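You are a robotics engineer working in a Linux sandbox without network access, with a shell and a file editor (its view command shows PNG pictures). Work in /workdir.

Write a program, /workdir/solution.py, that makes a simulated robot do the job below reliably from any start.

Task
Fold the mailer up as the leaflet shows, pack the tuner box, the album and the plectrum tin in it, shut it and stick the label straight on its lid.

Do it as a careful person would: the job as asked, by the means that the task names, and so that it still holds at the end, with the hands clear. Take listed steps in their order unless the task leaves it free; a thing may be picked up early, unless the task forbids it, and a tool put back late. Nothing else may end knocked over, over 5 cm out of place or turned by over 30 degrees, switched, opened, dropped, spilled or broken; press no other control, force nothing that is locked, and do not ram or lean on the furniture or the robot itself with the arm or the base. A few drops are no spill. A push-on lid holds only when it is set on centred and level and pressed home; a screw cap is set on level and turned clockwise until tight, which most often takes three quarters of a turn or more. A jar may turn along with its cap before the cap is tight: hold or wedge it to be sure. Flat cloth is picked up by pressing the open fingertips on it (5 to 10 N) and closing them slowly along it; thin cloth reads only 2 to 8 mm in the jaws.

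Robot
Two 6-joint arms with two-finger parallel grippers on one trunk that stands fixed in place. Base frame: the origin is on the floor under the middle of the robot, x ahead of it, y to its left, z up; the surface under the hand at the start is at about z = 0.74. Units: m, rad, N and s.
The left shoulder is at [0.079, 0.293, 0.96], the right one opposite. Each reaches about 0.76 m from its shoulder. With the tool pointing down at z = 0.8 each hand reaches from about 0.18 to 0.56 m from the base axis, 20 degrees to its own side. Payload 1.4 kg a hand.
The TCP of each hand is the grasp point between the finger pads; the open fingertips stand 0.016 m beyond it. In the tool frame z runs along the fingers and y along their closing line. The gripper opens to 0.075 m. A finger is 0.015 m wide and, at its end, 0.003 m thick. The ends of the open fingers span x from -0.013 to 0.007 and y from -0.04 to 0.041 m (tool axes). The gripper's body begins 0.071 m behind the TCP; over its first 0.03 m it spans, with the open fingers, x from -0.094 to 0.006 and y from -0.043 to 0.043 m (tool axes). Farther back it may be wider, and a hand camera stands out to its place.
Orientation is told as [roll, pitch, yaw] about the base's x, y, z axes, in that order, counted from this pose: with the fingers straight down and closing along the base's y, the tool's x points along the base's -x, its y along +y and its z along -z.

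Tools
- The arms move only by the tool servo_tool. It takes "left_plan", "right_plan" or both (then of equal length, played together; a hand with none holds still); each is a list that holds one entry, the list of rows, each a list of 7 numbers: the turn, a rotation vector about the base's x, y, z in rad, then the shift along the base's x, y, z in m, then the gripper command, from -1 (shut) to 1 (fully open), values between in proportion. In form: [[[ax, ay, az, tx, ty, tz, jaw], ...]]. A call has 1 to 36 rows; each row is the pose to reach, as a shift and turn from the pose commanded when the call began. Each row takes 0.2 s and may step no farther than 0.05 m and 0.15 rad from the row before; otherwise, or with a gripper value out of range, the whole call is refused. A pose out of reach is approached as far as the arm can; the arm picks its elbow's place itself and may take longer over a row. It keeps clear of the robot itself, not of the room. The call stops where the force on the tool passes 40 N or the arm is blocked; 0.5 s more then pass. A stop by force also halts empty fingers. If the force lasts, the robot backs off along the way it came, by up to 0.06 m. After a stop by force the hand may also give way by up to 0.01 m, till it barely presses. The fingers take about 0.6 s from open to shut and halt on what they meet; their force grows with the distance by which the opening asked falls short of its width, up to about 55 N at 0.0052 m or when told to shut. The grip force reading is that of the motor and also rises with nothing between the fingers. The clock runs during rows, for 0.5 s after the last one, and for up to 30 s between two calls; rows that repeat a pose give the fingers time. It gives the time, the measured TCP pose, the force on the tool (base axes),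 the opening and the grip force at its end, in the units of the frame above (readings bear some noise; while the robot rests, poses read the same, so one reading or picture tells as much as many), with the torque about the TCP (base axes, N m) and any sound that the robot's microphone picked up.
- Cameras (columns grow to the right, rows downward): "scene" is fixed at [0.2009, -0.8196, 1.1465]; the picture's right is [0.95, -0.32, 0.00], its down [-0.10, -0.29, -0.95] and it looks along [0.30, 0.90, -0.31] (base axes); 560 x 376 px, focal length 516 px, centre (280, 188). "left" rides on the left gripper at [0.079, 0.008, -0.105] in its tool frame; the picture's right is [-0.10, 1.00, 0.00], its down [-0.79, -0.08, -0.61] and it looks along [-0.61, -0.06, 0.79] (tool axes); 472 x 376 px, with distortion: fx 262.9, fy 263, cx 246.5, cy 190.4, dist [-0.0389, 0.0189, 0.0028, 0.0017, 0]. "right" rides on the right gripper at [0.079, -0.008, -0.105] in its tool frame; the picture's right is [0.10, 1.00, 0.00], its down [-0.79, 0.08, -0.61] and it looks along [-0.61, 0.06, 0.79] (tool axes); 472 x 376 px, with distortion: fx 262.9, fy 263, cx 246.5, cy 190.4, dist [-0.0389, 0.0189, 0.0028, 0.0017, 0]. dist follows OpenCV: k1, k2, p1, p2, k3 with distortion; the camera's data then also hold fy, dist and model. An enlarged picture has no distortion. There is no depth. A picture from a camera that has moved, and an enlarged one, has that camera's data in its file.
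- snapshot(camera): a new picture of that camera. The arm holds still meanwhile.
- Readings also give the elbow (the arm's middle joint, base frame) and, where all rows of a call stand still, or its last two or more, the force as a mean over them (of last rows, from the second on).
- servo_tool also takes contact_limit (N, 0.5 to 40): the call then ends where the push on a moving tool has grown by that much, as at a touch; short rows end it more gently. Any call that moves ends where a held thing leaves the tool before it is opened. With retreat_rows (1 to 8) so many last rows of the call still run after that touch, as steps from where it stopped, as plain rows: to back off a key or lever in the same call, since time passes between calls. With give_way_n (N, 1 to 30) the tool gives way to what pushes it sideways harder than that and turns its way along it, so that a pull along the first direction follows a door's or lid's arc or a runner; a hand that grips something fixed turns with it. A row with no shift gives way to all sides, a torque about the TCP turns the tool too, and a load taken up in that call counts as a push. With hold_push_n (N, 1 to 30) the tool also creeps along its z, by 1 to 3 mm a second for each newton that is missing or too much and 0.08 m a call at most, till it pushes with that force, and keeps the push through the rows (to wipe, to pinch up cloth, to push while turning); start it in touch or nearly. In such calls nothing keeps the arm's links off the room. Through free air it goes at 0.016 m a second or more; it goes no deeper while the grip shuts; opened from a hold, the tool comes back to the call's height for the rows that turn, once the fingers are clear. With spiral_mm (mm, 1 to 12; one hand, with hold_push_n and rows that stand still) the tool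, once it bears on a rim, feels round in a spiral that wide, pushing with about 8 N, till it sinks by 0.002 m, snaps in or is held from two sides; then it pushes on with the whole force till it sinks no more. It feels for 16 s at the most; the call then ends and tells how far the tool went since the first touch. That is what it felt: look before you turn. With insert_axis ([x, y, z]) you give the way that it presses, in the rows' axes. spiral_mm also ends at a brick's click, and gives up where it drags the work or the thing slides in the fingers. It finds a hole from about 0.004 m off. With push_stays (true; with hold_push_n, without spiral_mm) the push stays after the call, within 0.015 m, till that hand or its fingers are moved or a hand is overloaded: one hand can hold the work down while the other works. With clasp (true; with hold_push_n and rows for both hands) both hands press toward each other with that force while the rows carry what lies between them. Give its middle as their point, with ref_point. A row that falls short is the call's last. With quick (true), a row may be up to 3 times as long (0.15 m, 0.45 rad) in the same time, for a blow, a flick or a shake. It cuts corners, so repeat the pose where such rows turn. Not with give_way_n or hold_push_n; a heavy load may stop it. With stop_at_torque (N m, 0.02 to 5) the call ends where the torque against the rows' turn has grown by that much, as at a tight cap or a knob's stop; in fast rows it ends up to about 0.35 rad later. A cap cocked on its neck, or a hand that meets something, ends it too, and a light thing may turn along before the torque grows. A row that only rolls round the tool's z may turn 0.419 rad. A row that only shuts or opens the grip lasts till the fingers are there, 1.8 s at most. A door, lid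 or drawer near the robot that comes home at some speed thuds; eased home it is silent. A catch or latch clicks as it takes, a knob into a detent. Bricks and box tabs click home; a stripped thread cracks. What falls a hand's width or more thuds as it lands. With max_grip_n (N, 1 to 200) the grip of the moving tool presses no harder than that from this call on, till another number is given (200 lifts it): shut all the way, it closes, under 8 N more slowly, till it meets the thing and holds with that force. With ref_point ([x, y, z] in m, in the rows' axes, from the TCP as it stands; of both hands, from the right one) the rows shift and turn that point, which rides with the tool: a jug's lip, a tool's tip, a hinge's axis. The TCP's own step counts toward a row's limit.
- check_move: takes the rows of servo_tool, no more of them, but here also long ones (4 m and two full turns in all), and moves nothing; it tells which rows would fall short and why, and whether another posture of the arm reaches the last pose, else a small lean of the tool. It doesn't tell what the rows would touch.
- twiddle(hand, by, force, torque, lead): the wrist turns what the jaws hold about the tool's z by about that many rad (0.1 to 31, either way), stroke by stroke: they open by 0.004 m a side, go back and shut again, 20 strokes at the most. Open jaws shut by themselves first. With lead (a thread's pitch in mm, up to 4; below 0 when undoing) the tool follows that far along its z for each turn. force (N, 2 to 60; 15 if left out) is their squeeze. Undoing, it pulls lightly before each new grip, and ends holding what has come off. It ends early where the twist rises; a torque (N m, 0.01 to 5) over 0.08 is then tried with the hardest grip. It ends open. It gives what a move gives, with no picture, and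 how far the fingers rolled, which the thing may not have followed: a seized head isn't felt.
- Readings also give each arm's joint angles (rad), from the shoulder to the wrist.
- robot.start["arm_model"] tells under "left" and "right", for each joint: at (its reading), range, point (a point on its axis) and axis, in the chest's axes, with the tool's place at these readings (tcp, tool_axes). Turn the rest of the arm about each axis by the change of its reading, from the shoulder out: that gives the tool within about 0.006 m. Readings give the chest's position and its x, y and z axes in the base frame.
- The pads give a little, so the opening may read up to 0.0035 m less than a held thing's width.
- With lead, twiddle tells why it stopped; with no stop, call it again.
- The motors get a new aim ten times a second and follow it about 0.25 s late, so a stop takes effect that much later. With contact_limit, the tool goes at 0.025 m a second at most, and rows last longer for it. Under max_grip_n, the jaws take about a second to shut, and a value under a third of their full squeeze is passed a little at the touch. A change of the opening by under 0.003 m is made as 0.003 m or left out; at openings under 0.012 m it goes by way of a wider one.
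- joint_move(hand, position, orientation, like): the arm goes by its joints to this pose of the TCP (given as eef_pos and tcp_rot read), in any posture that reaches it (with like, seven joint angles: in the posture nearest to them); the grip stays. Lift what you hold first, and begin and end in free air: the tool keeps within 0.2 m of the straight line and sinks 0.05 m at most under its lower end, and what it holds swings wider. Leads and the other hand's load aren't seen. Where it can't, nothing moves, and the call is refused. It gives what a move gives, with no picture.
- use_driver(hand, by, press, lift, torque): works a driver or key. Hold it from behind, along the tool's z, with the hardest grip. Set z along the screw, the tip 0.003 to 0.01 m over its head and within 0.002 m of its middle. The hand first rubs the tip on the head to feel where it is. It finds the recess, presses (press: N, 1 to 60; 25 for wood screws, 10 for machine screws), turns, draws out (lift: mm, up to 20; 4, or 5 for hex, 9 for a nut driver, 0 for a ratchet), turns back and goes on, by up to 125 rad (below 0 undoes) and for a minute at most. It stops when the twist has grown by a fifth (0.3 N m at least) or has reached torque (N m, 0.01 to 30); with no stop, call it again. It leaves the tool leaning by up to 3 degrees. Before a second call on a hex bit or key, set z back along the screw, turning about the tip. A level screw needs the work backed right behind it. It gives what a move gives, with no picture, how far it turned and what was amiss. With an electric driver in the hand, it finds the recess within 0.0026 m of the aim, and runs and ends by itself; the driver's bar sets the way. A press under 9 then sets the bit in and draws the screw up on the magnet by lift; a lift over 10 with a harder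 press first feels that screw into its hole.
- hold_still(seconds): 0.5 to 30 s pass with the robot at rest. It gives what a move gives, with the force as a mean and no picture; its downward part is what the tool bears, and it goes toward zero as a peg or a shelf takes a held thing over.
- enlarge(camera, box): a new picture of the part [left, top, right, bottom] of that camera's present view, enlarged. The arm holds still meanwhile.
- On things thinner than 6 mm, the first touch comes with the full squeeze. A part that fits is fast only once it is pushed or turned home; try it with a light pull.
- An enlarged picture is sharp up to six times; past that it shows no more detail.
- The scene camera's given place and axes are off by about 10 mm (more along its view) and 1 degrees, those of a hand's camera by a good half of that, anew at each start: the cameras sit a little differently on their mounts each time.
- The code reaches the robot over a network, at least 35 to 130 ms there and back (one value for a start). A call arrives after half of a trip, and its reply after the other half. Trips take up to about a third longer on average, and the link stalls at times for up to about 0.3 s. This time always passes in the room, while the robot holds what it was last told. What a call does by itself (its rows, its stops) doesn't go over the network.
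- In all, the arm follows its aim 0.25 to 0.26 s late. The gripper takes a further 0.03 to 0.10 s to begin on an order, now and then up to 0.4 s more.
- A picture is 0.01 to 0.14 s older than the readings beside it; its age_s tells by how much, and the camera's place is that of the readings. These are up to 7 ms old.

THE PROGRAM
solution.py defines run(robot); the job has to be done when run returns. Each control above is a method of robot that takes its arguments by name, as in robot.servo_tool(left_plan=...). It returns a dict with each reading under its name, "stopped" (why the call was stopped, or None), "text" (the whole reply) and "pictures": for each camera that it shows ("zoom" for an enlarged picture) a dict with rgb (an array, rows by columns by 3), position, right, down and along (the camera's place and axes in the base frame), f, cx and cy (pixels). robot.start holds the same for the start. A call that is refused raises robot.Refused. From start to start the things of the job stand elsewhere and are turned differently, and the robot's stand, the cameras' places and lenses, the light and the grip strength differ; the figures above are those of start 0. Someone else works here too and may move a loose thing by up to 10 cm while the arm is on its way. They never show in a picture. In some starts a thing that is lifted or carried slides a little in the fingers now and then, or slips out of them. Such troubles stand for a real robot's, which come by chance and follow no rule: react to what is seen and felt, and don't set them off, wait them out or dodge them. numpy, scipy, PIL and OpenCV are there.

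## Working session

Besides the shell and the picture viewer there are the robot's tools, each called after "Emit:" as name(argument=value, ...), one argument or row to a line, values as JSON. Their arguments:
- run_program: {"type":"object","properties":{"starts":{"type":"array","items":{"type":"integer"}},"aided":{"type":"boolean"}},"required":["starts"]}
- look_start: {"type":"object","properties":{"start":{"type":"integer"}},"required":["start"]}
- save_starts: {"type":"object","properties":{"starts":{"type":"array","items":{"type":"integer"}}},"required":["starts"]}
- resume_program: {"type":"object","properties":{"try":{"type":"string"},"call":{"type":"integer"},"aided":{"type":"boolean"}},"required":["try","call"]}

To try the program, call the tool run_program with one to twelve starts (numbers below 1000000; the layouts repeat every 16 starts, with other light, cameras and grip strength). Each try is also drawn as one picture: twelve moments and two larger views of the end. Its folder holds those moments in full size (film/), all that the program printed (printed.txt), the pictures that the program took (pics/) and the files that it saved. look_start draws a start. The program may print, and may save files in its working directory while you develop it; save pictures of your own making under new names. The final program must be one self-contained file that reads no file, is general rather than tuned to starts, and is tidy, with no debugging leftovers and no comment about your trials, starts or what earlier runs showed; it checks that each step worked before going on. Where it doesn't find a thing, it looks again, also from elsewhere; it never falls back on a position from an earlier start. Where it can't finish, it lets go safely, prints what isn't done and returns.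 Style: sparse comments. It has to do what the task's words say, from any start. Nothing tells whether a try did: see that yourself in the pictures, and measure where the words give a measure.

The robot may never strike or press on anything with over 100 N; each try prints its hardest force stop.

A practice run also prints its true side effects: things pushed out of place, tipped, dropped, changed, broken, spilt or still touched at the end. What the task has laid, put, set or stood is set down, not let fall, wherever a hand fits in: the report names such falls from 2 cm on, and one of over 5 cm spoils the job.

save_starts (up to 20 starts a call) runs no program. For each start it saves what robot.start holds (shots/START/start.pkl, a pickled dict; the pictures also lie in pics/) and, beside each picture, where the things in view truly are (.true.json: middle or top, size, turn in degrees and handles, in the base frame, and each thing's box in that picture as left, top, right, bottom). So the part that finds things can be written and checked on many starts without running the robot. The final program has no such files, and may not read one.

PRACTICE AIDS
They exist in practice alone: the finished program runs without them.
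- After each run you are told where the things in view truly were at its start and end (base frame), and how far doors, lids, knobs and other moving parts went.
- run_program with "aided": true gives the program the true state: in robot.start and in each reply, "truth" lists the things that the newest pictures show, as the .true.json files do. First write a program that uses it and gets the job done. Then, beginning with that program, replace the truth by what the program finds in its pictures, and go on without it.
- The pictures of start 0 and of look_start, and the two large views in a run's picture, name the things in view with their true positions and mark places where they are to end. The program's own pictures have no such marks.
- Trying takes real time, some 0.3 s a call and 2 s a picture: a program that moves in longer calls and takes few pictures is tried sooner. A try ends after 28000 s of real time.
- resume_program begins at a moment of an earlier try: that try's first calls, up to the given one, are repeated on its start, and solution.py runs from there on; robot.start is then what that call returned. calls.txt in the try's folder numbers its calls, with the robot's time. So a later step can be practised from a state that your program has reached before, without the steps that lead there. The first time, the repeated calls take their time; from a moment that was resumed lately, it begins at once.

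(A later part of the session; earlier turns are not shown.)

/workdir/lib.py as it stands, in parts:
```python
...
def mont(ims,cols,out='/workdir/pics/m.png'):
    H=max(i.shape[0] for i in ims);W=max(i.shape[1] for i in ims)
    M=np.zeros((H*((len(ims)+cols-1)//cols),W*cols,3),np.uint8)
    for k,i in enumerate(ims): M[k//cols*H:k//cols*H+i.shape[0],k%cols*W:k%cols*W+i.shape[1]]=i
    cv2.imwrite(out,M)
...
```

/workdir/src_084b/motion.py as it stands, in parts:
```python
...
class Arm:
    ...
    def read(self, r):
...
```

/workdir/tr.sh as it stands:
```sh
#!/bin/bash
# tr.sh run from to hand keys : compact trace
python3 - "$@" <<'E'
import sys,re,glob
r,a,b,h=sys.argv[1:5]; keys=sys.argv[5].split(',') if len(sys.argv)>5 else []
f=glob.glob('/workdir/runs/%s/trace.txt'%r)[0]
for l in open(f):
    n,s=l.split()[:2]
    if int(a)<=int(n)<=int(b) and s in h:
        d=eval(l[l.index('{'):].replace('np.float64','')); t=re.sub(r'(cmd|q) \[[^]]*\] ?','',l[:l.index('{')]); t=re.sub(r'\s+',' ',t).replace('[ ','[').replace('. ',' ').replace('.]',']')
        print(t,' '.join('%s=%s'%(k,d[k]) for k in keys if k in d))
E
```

```bash
cd /workdir; sed -n '/== 18/,$p' runs/090_start56/log.txt | cut -c1-200; ./tr.sh 090_start56 690 730 r | cut -c1-160; ls runs/090_start56/shot07*; cat lib.py | head -40
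```

```text
== 18 shut the lid | call 685 t 1498 | 
     label 1.7410169
     labelfit 0.94 [ -0.6  -1.5 -66.6   1.1]
     labelfit 0.9 [-9.  -2.4  1.3  3.2]
    held label [-1.4  0.  -0.1] [ 0.   0.5 -0.1] 0.16 0.01
  FAILED: the label isn't in the hand
  look 718 3 share 0.55 moved [0. 0.] -0.0 err [1.8 4.1] 0.1 top_l 88/92.5(0.9) inner_l 92/86.8(0.0) top_r 88/92.8(0.5) inner_r 91/86.6(0.0)
     label 1.7407724
     labelfit 0.94 [ -0.5  -1.6 -65.9   1.2]
     labelfit 0.9 [-9.1 -3.2  0.2  4.1]
    held label [0. 0. 0.] [-0. -0.  0.] 0.15 0.0
  FAILED: the label isn't in the hand
  look 750 3 share 0.57 moved [0. 4.] 0.1 err [1.6 7.8] 0.2 top_l 88/92.5(0.9) inner_l 92/86.8(0.0) top_r 88/92.8(0.9) inner_r 91/86.6(0.3)
     label 1.7336316
     labelfit 0.94 [ -0.5  -1.6 -64.    1.1]
     labelfit 0.91 [-8.3 -2.   2.1  3.2]
    held label [3.6 0.  0.1] [-0.  -0.8  0.3] 0.13 0.01
  FAILED: the label isn't in the hand
  look 784 3 share 0.55 moved [ 1. -3.] -0.1 err [1.8 4.3] 0.1 top_l 88/92.5(0.8) inner_l 92/86.8(0.0) top_r 88/92.8(0.5) inner_r 91/86.6(0.0)
     label 1.7374479
     labelfit 0.94 [ -0.2  -1.5 -63.9   1.2]
     labelfit 0.91 [-9.  -2.7 -0.5  4.2]
    held label [-1.5  0.  -0.1] [ 0.   0.5 -0.2] 0.17 0.01
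  FAILED: the label isn't in the hand
STOPPED at 18 stick the label on the label isn't in the hand
690 r goal [100.7 -332.3 86.1] at [104.1 -331 88.8] push [0 0 0] F [-0.3 1.3 -0.6] w 0.0265  
691 r goal [100.7 -332.3 86.1] at [104.6 -331.3 89.3] push [0 0 0] F [1.2 -0.6 -1.9] w 0.0265  
692 r goal [100.7 -332.3 86.1] at [98.1 -334 85.5] push [0 0 0] F [1.4 -0.8 -1.3] w 0.0265  
694 r goal [131.7 -336.5 79.3] at [130.9 -335.1 74.6] push [0 0 0] F [-0.9 0.1 2.4] w 0.0265  
695 r goal [131.7 -336.5 79.3] at [132 -337.1 78.1] push [0 0 0] F [1.1 -0.4 -1.5] w 0.0265  
696 r goal [131.7 -336.5 79.3] at [131.4 -337.2 79.1] push [0 0 0] F [1.9 -0.1 -2 ] w 0.0265  
697 r goal [131.7 -336.5 79.3] at [130.6 -337.9 79.1] push [0 0 0] F [0.4 -0.7 -2.7] w 0.0  
698 r goal [131.7 -336.5 79.3] at [130.6 -337.8 79.1] push [0 0 0] F [1.9 0.4 -2 ] w 0.0  
700 r goal [166.7 -337.8 239.3] at [165.8 -337 240 ] push [0 0 0] F [0.2 1.1 -1.4] w 0.0  
701 r goal [-7.4 -20 199.4] at [-6.7 -21.2 196.5] push [0 0 0] F [-0.2 -3.1 -1.2] w 0.0  
709 r goal [-7.1 -19.8 199.4] at [-6.7 -20 198.3] push [0 0 0] F [-0.7 -2.5 -1.1] w 0.0  
710 r goal [-6.7 -20 198.3] at [-6.7 -20.3 198.1] push [0 0 0] F [0 -0.2 0 ] w 0.03  
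711 r goal [-35.3 -19.7 246.3] at [-34 -17.7 252.4] push [0 0 0] F [-0.6 -0.7 -1.7] w 0.03  
715 r goal [-63.3 -237.8 380.6] at [-65.3 -240.2 384.1] push [0 0 0] F [0.3 0.8 0.6] w 0.03  
719 r goal [134.2 -311.6 170.2] at [131.7 -310.4 165.8] push [0 0 0] F [-2.6 -1.2 -0.7] w 0.0749  
722 r goal [100.8 -332.3 86.2] at [92.7 -333.5 74.6] push [0 0 0] F [0.5 0.7 0.3] w 0.0257  
723 r goal [100.8 -332.3 86.2] at [103.6 -330.8 90 ] push [0 0 0] F [-0.4 0.6 -1.4] w 0.0257  
724 r goal [100.8 -332.3 86.2] at [103.2 -331.1 89.8] push [0 0 0] F [0.2 0.1 -2.6] w 0.0257  
725 r goal [100.8 -332.3 86.2] at [93.6 -334.4 77.6] push [0 0 0] F [-0.1 0.2 1.4] w 0.0257  
727 r goal [131.7 -337.3 80.3] at [131.7 -335.7 77.8] push [0 0 0] F [-1.7 0.5 0.9] w 0.0257  
728 r goal [131.7 -337.3 80.3] at [131.8 -337.9 80.7] push [0 0 0] F [2.6 0.7 -1.8] w 0.0257  
729 r goal [131.7 -337.3 80.3] at [130.1 -338.5 79.6] push [0 0 0] F [1.1 1 -2.2] w 0.0  
730 r goal [131.7 -337.3 80.3] at [130.1 -338.5 79.7] push [0 0 0] F [1.1 -0.1 -1.4] w 0.0  
runs/090_start56/shot0704.pkl
runs/090_start56/shot0705.pkl
runs/090_start56/shot0716.pkl
runs/090_start56/shot0717.pkl
runs/090_start56/shot0718.pkl
runs/090_start56/shot0720.pkl
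runs/090_start56/shot0721.pkl
runs/090_start56/shot0726.pkl
runs/090_start56/shot0736.pkl
runs/090_start56/shot0737.pkl
runs/090_start56/shot0748.pkl
runs/090_start56/shot0749.pkl
runs/090_start56/shot0750.pkl
runs/090_start56/shot0752.pkl
runs/090_start56/shot0753.pkl
runs/090_start56/shot0758.pkl
runs/090_start56/shot0770.pkl
runs/090_start56/shot0771.pkl
runs/090_start56/shot0782.pkl
runs/090_start56/shot0783.pkl
runs/090_start56/shot0784.pkl
runs/090_start56/shot0786.pkl
runs/090_start56/shot0787.pkl
runs/090_start56/shot0792.pkl
import pickle,glob,os,sys,json,time
for _n in open('/workdir/srcs').read().split(): exec(open('/workdir/'+_n).read())
np.set_printoptions(suppress=True,linewidth=200,precision=2)
def log(*a): print(*a)
def draw(view,C,angles,sc=1):
    im=cv2.resize(view.rgb[:,:,::-1],None,fx=sc,fy=sc,interpolation=cv2.INTER_CUBIC)
    n,at,px,nm=visible_edges(view,frames(C,angles))
    for p in px: cv2.circle(im,tuple(np.round((p+0.5)*sc-0.5).astype(int).tolist()),1,(255,0,0),-1)
    return im
def mont(ims,cols,out='/workdir/pics/m.png'):
    H=max(i.shape[0] for i in ims);W=max(i.shape[1] for i in ims)
    M=np.zeros((H*((len(ims)+cols-1)//cols),W*cols,3),np.uint8)
    for k,i in enumerate(ims): M[k//cols*H:k//cols*H+i.shape[0],k%cols*W:k%cols*W+i.shape[1]]=i
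    cv2.imwrite(out,M)
def sketch(items,M,views=('top','side','front'),S=900,W=400,H=380,label=''):
    """items: list of ('arm',arm,q,width) / ('box',M,angles) / ('pts',P)"""
    out=[]
    for vw in views:
        A={'top':np.array([[0,-1,0],[-1,0,0]]),'side':np.array([[1,0,0],[0,0,-1]]),'front':np.array([[0,-1,0],[0,0,-1]])}[vw]
        c={'top':[0.04,0,0],'side':[0.03,0,0.16],'front':[0,0,0.16]}[vw]
        im=np.full((H,W,3),255,np.uint8)
        px=lambda P:np.round(((app(inv(M),P)-c)@A.T*S+[W/2,H/2])*16).astype(np.int32)
        for it in items:
            if it[0]=='box':
                for n,T in panel_poses(it[2]).items():
                    o=PANELS[n][3]; cv2.polylines(im,[px(app(it[1]@T,np.c_[o,0*o[:,0]+MID]))],True,(0,140,200),1,cv2.LINE_AA,4)
            elif it[0]=='pts':
                for p in px(it[1]): cv2.circle(im,tuple((p//16).tolist()),0,(90,90,90),-1)
            else:
                h,l=it[1].solids(it[2],it[3])
                for s in h+l[2:]: cv2.polylines(im,[cv2.convexHull(px(s))],True,(200,0,0) if it[1].side>0 else (0,130,0),1,cv2.LINE_AA,4)
        cv2.putText(im,label,(3,14),0,0.45,(0,0,0)); cv2.rectangle(im,(0,0),(W-1,H-1),(150,150,150)); out.append(im)
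    return out
def offline(start=3):
    class Rb: pass
    r=Rb(); r.start=pickle.load(open(f'/workdir/shots/{start}/start.pkl','rb'))
    return globals().get('Job',World)(r)
def pshow(p,M):
    for a,T,c,q in zip(p.aims,p.poses,p.costs,p.Q):
        R=M[:3,:3].T@T[:3,:3]
```

```bash
cd /workdir; cat src/things.py
```

```text
LABEL = np.array([0.114, 0.076])
NIP = 0.012  # how much of the label's length is between the fingers


def hull_points(view, P):
    """Of these points, those on the rim of their picture, with their pixels and outward normals."""
    px = view.project(app(inv(view.T), P))
    hull = cv2.convexHull(px.astype(np.float32))[:, 0]
    t = np.roll(hull, -1, 0) - hull
    n = np.c_[t[:, 1], -t[:, 0]] / (np.linalg.norm(t, axis=1)[:, None] + 1e-9)
    depth = px @ n.T - np.sum(n * hull, 1)
    i = np.flatnonzero((depth.max(1) > -0.7) & view.free(px))
    return i, px[i], n[depth[i].argmax(1)]


def fit_rim(views, tones, model, sigma, reaches=(20, 12, 7, 4, 3)):
    """The x for which the points model(x) fill what is bright in each view's tone, and the share of rim found."""
    sigma = np.array(sigma, float)
    x = np.zeros(len(sigma))
    for reach in reaches:
        found, count = [], 10
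        for v, tone in zip(views, tones):
            i, px, normal = hull_points(v, model(x))
            seen, ok = find_steps(v, px, normal, reach, tone)
            found.append((v, i[ok], seen[ok], normal[ok]))
            count += len(i)

        def res(x):
            P = model(x)
            return np.concatenate([np.sum((v.project(app(inv(v.T), P[i])) - seen) * n, 1) for v, i, seen, n in found] + [2 * x / sigma])
        r = least_squares(res, x, loss="cauchy", f_scale=max(reach / 4, 1), x_scale=sigma, max_nfev=15)
        x = r.x
    return x, np.sum(np.abs(r.fun[:-len(x)]) < 1.3) / count


def rectangle(a, b, step=0.003):
    return panel_rim(np.array([(-a, -b), (a, -b), (a, b), (-a, b)]) / 2, step)


def panel_rim(outline, step):
    return np.array([a + (b - a) * t for a, b in zip(outline, np.roll(outline, -1, 0))
                     for t in np.linspace(0, 1, int(np.linalg.norm(b - a) / step) + 1, endpoint=False)])


def bent(s, slopes):
    """Reach and drop at lengths s beyond the fingers, for the slopes of the label's three thirds."""
    knots = np.maximum(np.arange(4) * LABEL[0] / 3 - NIP, 0)
    return np.array([np.interp(s, knots, np.r_[0, np.cumsum(f(slopes) * np.diff(knots))]) for f in (np.cos, np.sin)])


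def hanging(sag):
    """The held label's rim in the frame of its root: x along it, z out of its face."""
    P = rectangle(*LABEL) + [LABEL[0] / 2 - NIP, 0]
    reach, drop = bent(P[:, 0], [0, 0.8 * sag, sag])
    return np.c_[reach + np.minimum(P[:, 0], 0), P[:, 1], -drop][(P[:, 0] > 0) | (np.abs(P[:, 1]) > 0.02)]


class Block:
    """A box-shaped thing; T is the middle of its underside."""

    def __init__(self, T, size):
        self.T, self.size = T, np.array(size)

    def corners(self):
        a, b, h = self.size / [2, 2, 1]
        return app(self.T, slab(-a, a, -b, b, 0) + slab(-a, a, -b, b, h))

    def points(self):
        return surface(self.corners(), 0.015)


ITEMS = {"tuner box": (0.07, 0.048, 0.018), "album": (0.085, 0.04, 0.016), "plectrum tin": (0.06, 0.045, 0.016)}
FEEDER = (0.118, 0.12, 0.075)
CELL = 0.003
GRID = np.stack(np.meshgrid(np.arange(0.1, 0.9, CELL), np.arange(-0.66, 0.66, CELL), indexing="ij"), -1)


def colour(view, name):
    """1 where a picture has this thing's colour, with its print closed over."""
    r, g, b = np.moveaxis(view.im, 2, 0)
    mask = {"tuner box": lambda: (g > 1.03 * r + 2) & (g > 1.1 * b + 2),
            "album": lambda: (b > 0.98 * r + 2) & (b > 0.97 * g) & (b > 0.98 * r + 0.1 * g + 4),
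            "plectrum tin": lambda: (r - 2 * g + b > 0.16 * r + 3) & (r > 1.2 * b + 10),
            "label": lambda: (b > 0.68 * g) & (b > 0.62 * r) & (b > 0.55 * np.percentile(g, 90))}[name]()
    size = max(3, int(0.008 * view.f[0] / max(view.T[2, 3] - TABLE, 0.2))) | 1
    return cv2.morphologyEx(mask.astype(np.float32), cv2.MORPH_CLOSE, np.ones((size, size)))


def from_above(view, image, height):
    """An image laid out on the plane at that height over the table, and which cells the camera sees."""
    Q = app(inv(view.T), np.dstack([GRID, np.full(GRID.shape[:2], TABLE + height)]))
    px = view.project(Q)
    return view.sample(image, px), view.free(px) & (Q[..., 2] > 0.05) & (np.linalg.norm(Q[..., :2], axis=-1) < 1.3 * Q[..., 2])


def cells(P):
    return np.round((P[:, :2] - GRID[0, 0])[:, ::-1] / CELL * 16).astype(np.int32)


def match(layers, yaws):
    """The best place and turn for rectangles (size, offset, weight) laid on maps, and its score."""
    n, best = int(0.13 / CELL), (-np.inf, None)
    for yaw in yaws:
        R, score = rv(Z * yaw * D), 0
        for votes, (a, b), offset, weight in layers:
            shape = np.zeros((2 * n + 1,) * 2, np.float32)
            corners = (rectangle(a, b, 1) + [offset, 0]) @ R[:2, :2].T
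            cv2.fillPoly(shape, [cells(corners + GRID[n, n])], 1, shift=4)
            score = score + cv2.filter2D(votes.astype(np.float32), -1, shape * weight / shape.sum(), borderType=cv2.BORDER_CONSTANT)
        k = np.unravel_index(score.argmax(), score.shape)
        best = max(best, (score[k], pose(R, [*GRID[k], TABLE])), key=lambda b: b[0])
    return best


def merged(views, images, height):
    """The mean of several images on one plane, the nearer cameras counting more."""
    total, weight = 0, 1e-3
    for v, image in zip(views, images):
        flat, seen = from_above(v, image, height)
        w = seen * (0.3 / np.linalg.norm(GRID - v.T[:2, 3], axis=-1).clip(0.2)) ** 2
        total, weight = total + w * flat, weight + w
    return total / weight


def find_item(views, name, where, level=0.0):
    """An item within the cells `where`; None if the pictures don't show it."""
    a, b, h = ITEMS[name]
    tones = [colour(v, name) for v in views]
    votes = merged(views, tones, level + 0.7 * h) * where
    score, T = match([(votes, (a, b), 0, 2.2), (votes, (a + 0.03, b + 0.03), 0, -2.2)], range(0, 180, 15))
    T[2, 3] += level
    edges = np.vstack([np.c_[rectangle(a, b), np.full(len(rectangle(a, b)), z)] for z in (0, h)])
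    x, share = fit_rim(views, [100 * cv2.GaussianBlur(t, (0, 0), 1) for t in tones], lambda x: app(on_table(T, x), edges), (0.01, 0.01, 0.4))
    DEV('item', name, score, share)
    return Block(on_table(T, x), ITEMS[name]) if score > 0.55 else None


def fit_label(views, T):
    """The label's pose near T, and the share of its rim that shows."""
    rim = np.c_[rectangle(*LABEL), np.zeros(len(rectangle(*LABEL)))]
    x, share = fit_rim(views, [v.im[..., 2] for v in views], lambda x: app(shift(on_table(T, x), x[3] * Z), rim), (0.01, 0.01, 0.2, 0.002))
    DEV('labelfit', share, (x*1000).round(1))
    return shift(on_table(T, x), x[3] * Z), share


def find_label(views):
    """The label's pose on the feeder, x leading away from its free end; None if the pictures don't show it."""
    tones = [colour(v, "label") for v in views]
    white = merged(views, tones, FEEDER[2]) * (GRID[..., 0] > 0.33)
    dark = merged(views, [((v.im[..., 0] < 1.25 * v.im[..., 2] + 6) & (t == 0)).astype(np.float32) for v, t in zip(views, tones)], FEEDER[2])
    score, T = match([(white, LABEL, 0, 1), (dark, FEEDER[:2], 0.026, 2), (dark, LABEL, 0, -1)], range(-60, 61, 6))
    DEV('label', score)
    return fit_label(views, shift(T, FEEDER[2] * Z))[0] if score > 1.1 else None


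def bare_table(views):
    """The cells in which some camera sees the table or the card on it."""
    bare = np.zeros(GRID.shape[:2], bool)
    for v in views:
        card, table = card_mask(v)
        ratio = v.im[..., 2] / (v.im[..., 1] + 1)
        flat, seen = from_above(v, ratio * table, 0.0)
        near = seen & (flat > 0) & (np.abs(GRID[..., 0] - 0.45) < 0.15) & (np.abs(GRID[..., 1]) < 0.4)
        if near.any():
            flat, _ = from_above(v, (card | table & (ratio < np.median(flat[near]) + 0.06)).astype(np.float32), 0.0)
            bare |= seen & (flat > 0.5)
    return cv2.medianBlur(bare.astype(np.uint8), 5) > 0


def covered(outlines, margin=0.0):
    """The cells within a margin of these convex outlines."""
    mask = np.ones(GRID.shape[:2], np.uint8)
    for P in outlines:
        cv2.fillConvexPoly(mask, cv2.convexHull(cells(P)), 0, shift=4)
    return cv2.distanceTransform(mask, cv2.DIST_L2, 5) * CELL <= margin


def flat_outlines(M):
    return [app(M, P) for P in OUTLINES]


def yaw_of(T):
    return np.arctan2(T[1, 0], T[0, 0])
```

```bash
cd /workdir; python3 - <<'E'
import pickle,cv2,glob,numpy as np
exec(open('lib.py').read())
ims=[]
for f in ['090_start56/shot0693','090_start56/shot0705','090_start56/shot0720','090_start56/shot0721','090_start56/shot0726','090_start56/shot0758']:
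    try: d=pickle.load(open('runs/'+f+'.pkl','rb'))
    except Exception as e: print(e); continue
    im=np.ascontiguousarray(d['pic']['rgb'][:,:,::-1]); cv2.putText(im,f,(3,14),0,0.5,(0,0,255)); ims.append(im)
    print(f,[ (t['name'],t['centre'],t['yaw'],t.get('tilt')) for t in d['truth'] if 'label' in t['name']])
mont(ims,3)
E
for s in 48 50 51 53 55 57 58 60 61 52; do echo $s $(sed -n '/== 18/,$p' runs/090_start$s/log.txt | grep labelfit | tr -s ' '); done
```

```text
090_start56/shot0693 [('label', [0.532, -0.329, 0.815], -93.0, 0), ('label feeder', [0.558, -0.331, 0.777], -93.0, 0)]
090_start56/shot0705 [('label', [0.532, -0.329, 0.815], -93.0, 0), ('label feeder', [0.558, -0.331, 0.777], -93.0, 0)]
090_start56/shot0720 [('label', [0.532, -0.329, 0.815], -93.0, 0), ('label feeder', [0.558, -0.331, 0.777], -93.0, 0)]
090_start56/shot0721 [('label', [0.532, -0.329, 0.815], -93.0, 0), ('label feeder', [0.558, -0.331, 0.777], -93.0, 0)]
090_start56/shot0726 [('label', [0.532, -0.329, 0.815], -93.0, 0), ('label feeder', [0.558, -0.331, 0.777], -93.0, 0)]
090_start56/shot0758 [('label', [0.532, -0.329, 0.815], -93.0, 0), ('label feeder', [0.558, -0.331, 0.777], -93.0, 0)]
48 labelfit 0.93 [ -0.9 2.3 -57.7 1.1] labelfit 0.91 [-4.8 -0.2 -4.9 2.7]
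50 labelfit 0.93 [ 1.1 -2. -34.5 0.5] labelfit 0.91 [-6.4 -0.5 -3. 2.4]
51 labelfit 0.95 [ 0.3 -1.2 35. -0.8] labelfit 0.91 [-5.5 -3. -6. 3.9]
53 labelfit 0.86 [ 2.2 2.2 -34.7 1. ] labelfit 0.92 [-5.2 -1.7 0.7 3.3]
55 labelfit 0.82 [ 0.3 0.7 -13. 0.8] labelfit 0.89 [-4.2 -0.2 2.7 3.5] labelfit 0.84 [ 0.3 2.3 -7.5 0.8] labelfit 0.91 [-2.5 1.9 5.5 3. ]
57 labelfit 0.91 [ 0.5 0.8 -107.4 0.8] labelfit 0.91 [-3.5 -1.3 -7.7 1.4]
58 labelfit 0.94 [ 2.2 0.7 -64.7 -1.3] labelfit 0.91 [-1.7 0. 0.9 0.1]
60 labelfit 0.91 [ 1. -0.5 22.1 0.9] labelfit 0.9 [-6.8 0.8 -0.5 2.3]
61 labelfit 0.95 [ 0.9 2.2 -117.5 -0.7] labelfit 0.91 [-1.1 4. 0.2 -0.7]
52 labelfit 0.9 [ -1.8 -0.6 -30.4 1.3] labelfit 0.91 [ -8.7 -2.7 -13.4 2.8]
```

View /workdir/pics/m.png

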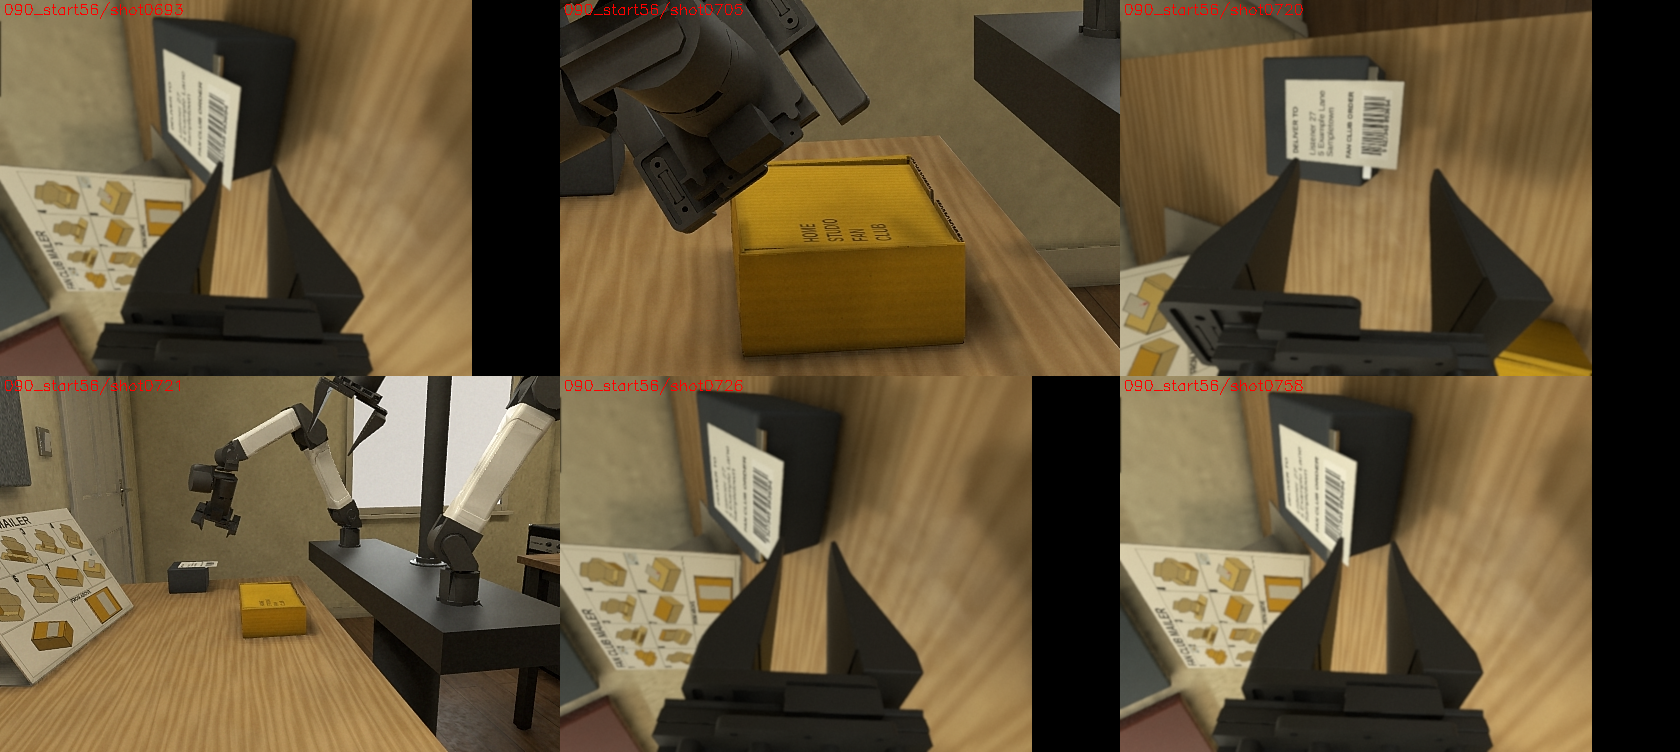

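```bash
cd /workdir && cat src/label.py
```

```text
ROOT = pose(np.c_[Z, -X, -Y], [0, 0, 0])  # the pinched label in the hand: x along it, z out of its face
LID = 0.0655  # height of the shut lid
FIELD = np.array([0.002, -0.02])  # where on the lid the leaflet has the label


class Label(Table):
    """Taking the label off its feeder and sticking it on the lid."""

    def peel_plan(self, arm):
        R = self.label[:3, :3] @ rv(Y * 35 * D)
        keys = (-0.04, 0.01, 0.026), (0, 0, 0.026), (0, 0, 0), (0.008, 0.02, 0), (0.02, 0.05, 0), (0.035, 0.08, 0), (0.035, 0.12, 0), (0.035, 0.16, 0)
        aims = [Aim(app(self.label, [NIP - LABEL[0] / 2 + x, 0, z]), leans=[(-Y, R[:, 2], 25), (Z, R[:, 0], 15)], opening=opening,
                    things=self.things(["feeder"]), other=self.occupied(self.other(arm))) for x, z, opening in keys]
        return self.plan(arm, [aims], 2)

    def peel(self, arm):
        """Pinches the label's free end and peels it off its backing."""
        self.seek_label()
        plan = self.peel_plan(arm)
        self.travel(arm, plan.Q[0], 0.026)
        self.settle(arm)
        seen, share = fit_label([self.picture(arm.name)], self.label)
        require(share > 0.45 and gap(seen, self.label)[0] < 0.02, "the label has moved")
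        plan.poses = [seen @ inv(self.label) @ T for T in plan.poses]
        self.follow(plan, (0, 1), 0.004)
        self.settle(arm)
        self.follow(plan, [2])
        self.move({arm: Way()}, hold=3)
        self.follow(plan, range(3, 8), 0.004)
        self.peeled = True

    def lay_plan(self, arm, root, sag, pitches):
        """Sets the label's far end down first and lets the rest down behind it."""
        far, u, choices = self.spot(FIELD[0] + LABEL[0] / 2 - 0.002, FIELD[1], LID), self.way(1, 0), []
        for p in np.array(pitches) * D:
            leans = [(root[:3, 1], self.way(0, 1), 60), (root[:3, 0], u * np.cos(p) - Z * np.sin(p), 12), (root[:3, 0], u, 1.5)]
            hang, aims = (p + 0.8 * sag, p + sag), []
            for slopes, up in ((hang, 0.025), (hang, 0), ((0.8 * p, 0.7 * p), 0), ((0.57 * p, 0.35 * p), 0), ((0.33 * p, 0), 0), ((0, 0), 0.001)):
                reach, drop = bent(LABEL[0] - NIP, [p, *slopes])
                aims.append(Aim(far - reach * u + (drop + up) * Z, root[:3, 3], leans, things=self.things(), other=self.occupied(self.other(arm))))
            choices.append(aims)
        plan = self.plan(arm, choices, 2)
        plan.pitch = pitches[plan.choice]
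        return plan

    def see_held_label(self, arm, root, sag):
        """How the label sits in the hand and hangs, as seen together with the mailer."""
        points = [self.spot(u, v, z) for u in (-0.07, 0.07) for v in (-0.11, 0.11) for z in (0, 0.17)]
        views = [v for v in (self.zoom(c, points, 0.01) for c in (self.other(arm).name, "scene")) if v]
        fit = Fit(views, self.M, self.angles, self.locked)
        fit.refine((14, 9, 5, 3, 3), {}, 0.001)
        if fit.share < 0.4:
            fit = self.look(0.016)
            views = fit.views
        self.M = fit.M
        for k, view in enumerate(views):
            view.T = inv(fit.camera(k))
        x, share = fit_rim(views, [v.im[..., 2] for v in views], lambda x: app(arm.at @ nudge(root, x), hanging(sag + x[6])),
                           (0.008, 0.005, 0.003, 0.04, 0.1, 0.08, 0.15))
        return nudge(root, x), sag + x[6], share

    def stick_label(self):
        helper, arm = self.left, self.right
        self.park(helper)
        if not self.peeled:
            self.peel(arm)
        root, sag = ROOT, 0.15
        plan = self.lay_plan(arm, root, sag, (35, 45, 55))
        self.travel(arm, arm.chain.ik(shift(plan.poses[0], 0.03 * Z), plan.Q[0])[0], 0.0, 0.05)
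        self.watch(helper, self.spot(0.02, -0.02, 0.1), self.way(-0.45, -0.55, -0.7), 0.25)
        for _ in range(3):
            root, sag, share = self.see_held_label(arm, root, sag)
            self.peeled = share > 0.3
            require(self.peeled, "the label isn't in the hand")
            plan = self.lay_plan(arm, root, sag, [plan.pitch])
            self.follow(plan, [0])
            self.settle(arm)
        for T in plan.poses[1:]:
            self.move({arm: Way(T, speed=0.003)})
            self.settle(arm, tries=1)
        hold = self.dab_plan(helper, [(FIELD[0] + 0.01, FIELD[1] + 0.005)], 0.0, 10, (-0.3, -0.5))
        self.travel(helper, hold.Q[0], 0.0)
        self.land(helper, hold.poses[1])
        self.move({helper: Way(push=-10 * Z)})
        self.move({arm: Way(opening=0.016)}, hold=2)
        self.peeled = False
        self.move({arm: [Way(shift(arm.goal, -back * self.way(1, 0) - down * Z), speed=0.003)
                         for back, down in ((0.006, 0.003), (0.012, 0.006), (0.02, 0.008), (0.03, 0.008), (0.045, 0.005), (0.06, -0.02))]})
        self.let_up(hold)
        self.park(helper, arm)

    def dab_plan(self, arm, spots, opening, force, lean):
        choices, things, other = [], self.things(["lid", "tuck"]), self.occupied(self.other(arm))
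        for s in (-1, 1):
            leans, aims = [(Z, self.way(*lean, -1), 2), (Y * s, self.way(0, 1), 20 if opening else 0)], []
            for p in spots:
                aims += [Aim(self.spot(*p, LID + 0.025), leans=leans, opening=opening, other=other),
                         Aim(self.spot(*p, LID), leans=leans, opening=opening, push=-force * Z, things=things, other=other)]
            choices.append(aims)
        return self.plan(arm, choices, 8)

    def dab(self, arm, spots, opening, force):
        """Presses on the lid with the fingertips, at one spot after another; gives how far it stood proud."""
        plan = self.dab_plan(arm, spots, opening, force, (0.1, -0.2 * arm.side))
        poses = self.approach(plan)
        for above, down in zip(poses[::2], poses[1::2]):
            self.move({arm: [Way(above), Way(shift(down, -0.003 * Z), speed=0.005), Way(push=-force * Z)]}, hold=2)
            proud = (arm.at - down)[2, 3]
            self.move({arm: [Way(push=NO_PUSH), Way(above, speed=0.01)]})
        DEV('proud', proud * 1000)
        return proud

    def smooth_label(self):
        self.look()
        for opening in (0.016, 0.054):
            self.dab(self.right, [FIELD + [u, 0] for u in (0, 0.022, 0.044, -0.022, -0.044)], opening, 8)
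        self.park(self.right)
```

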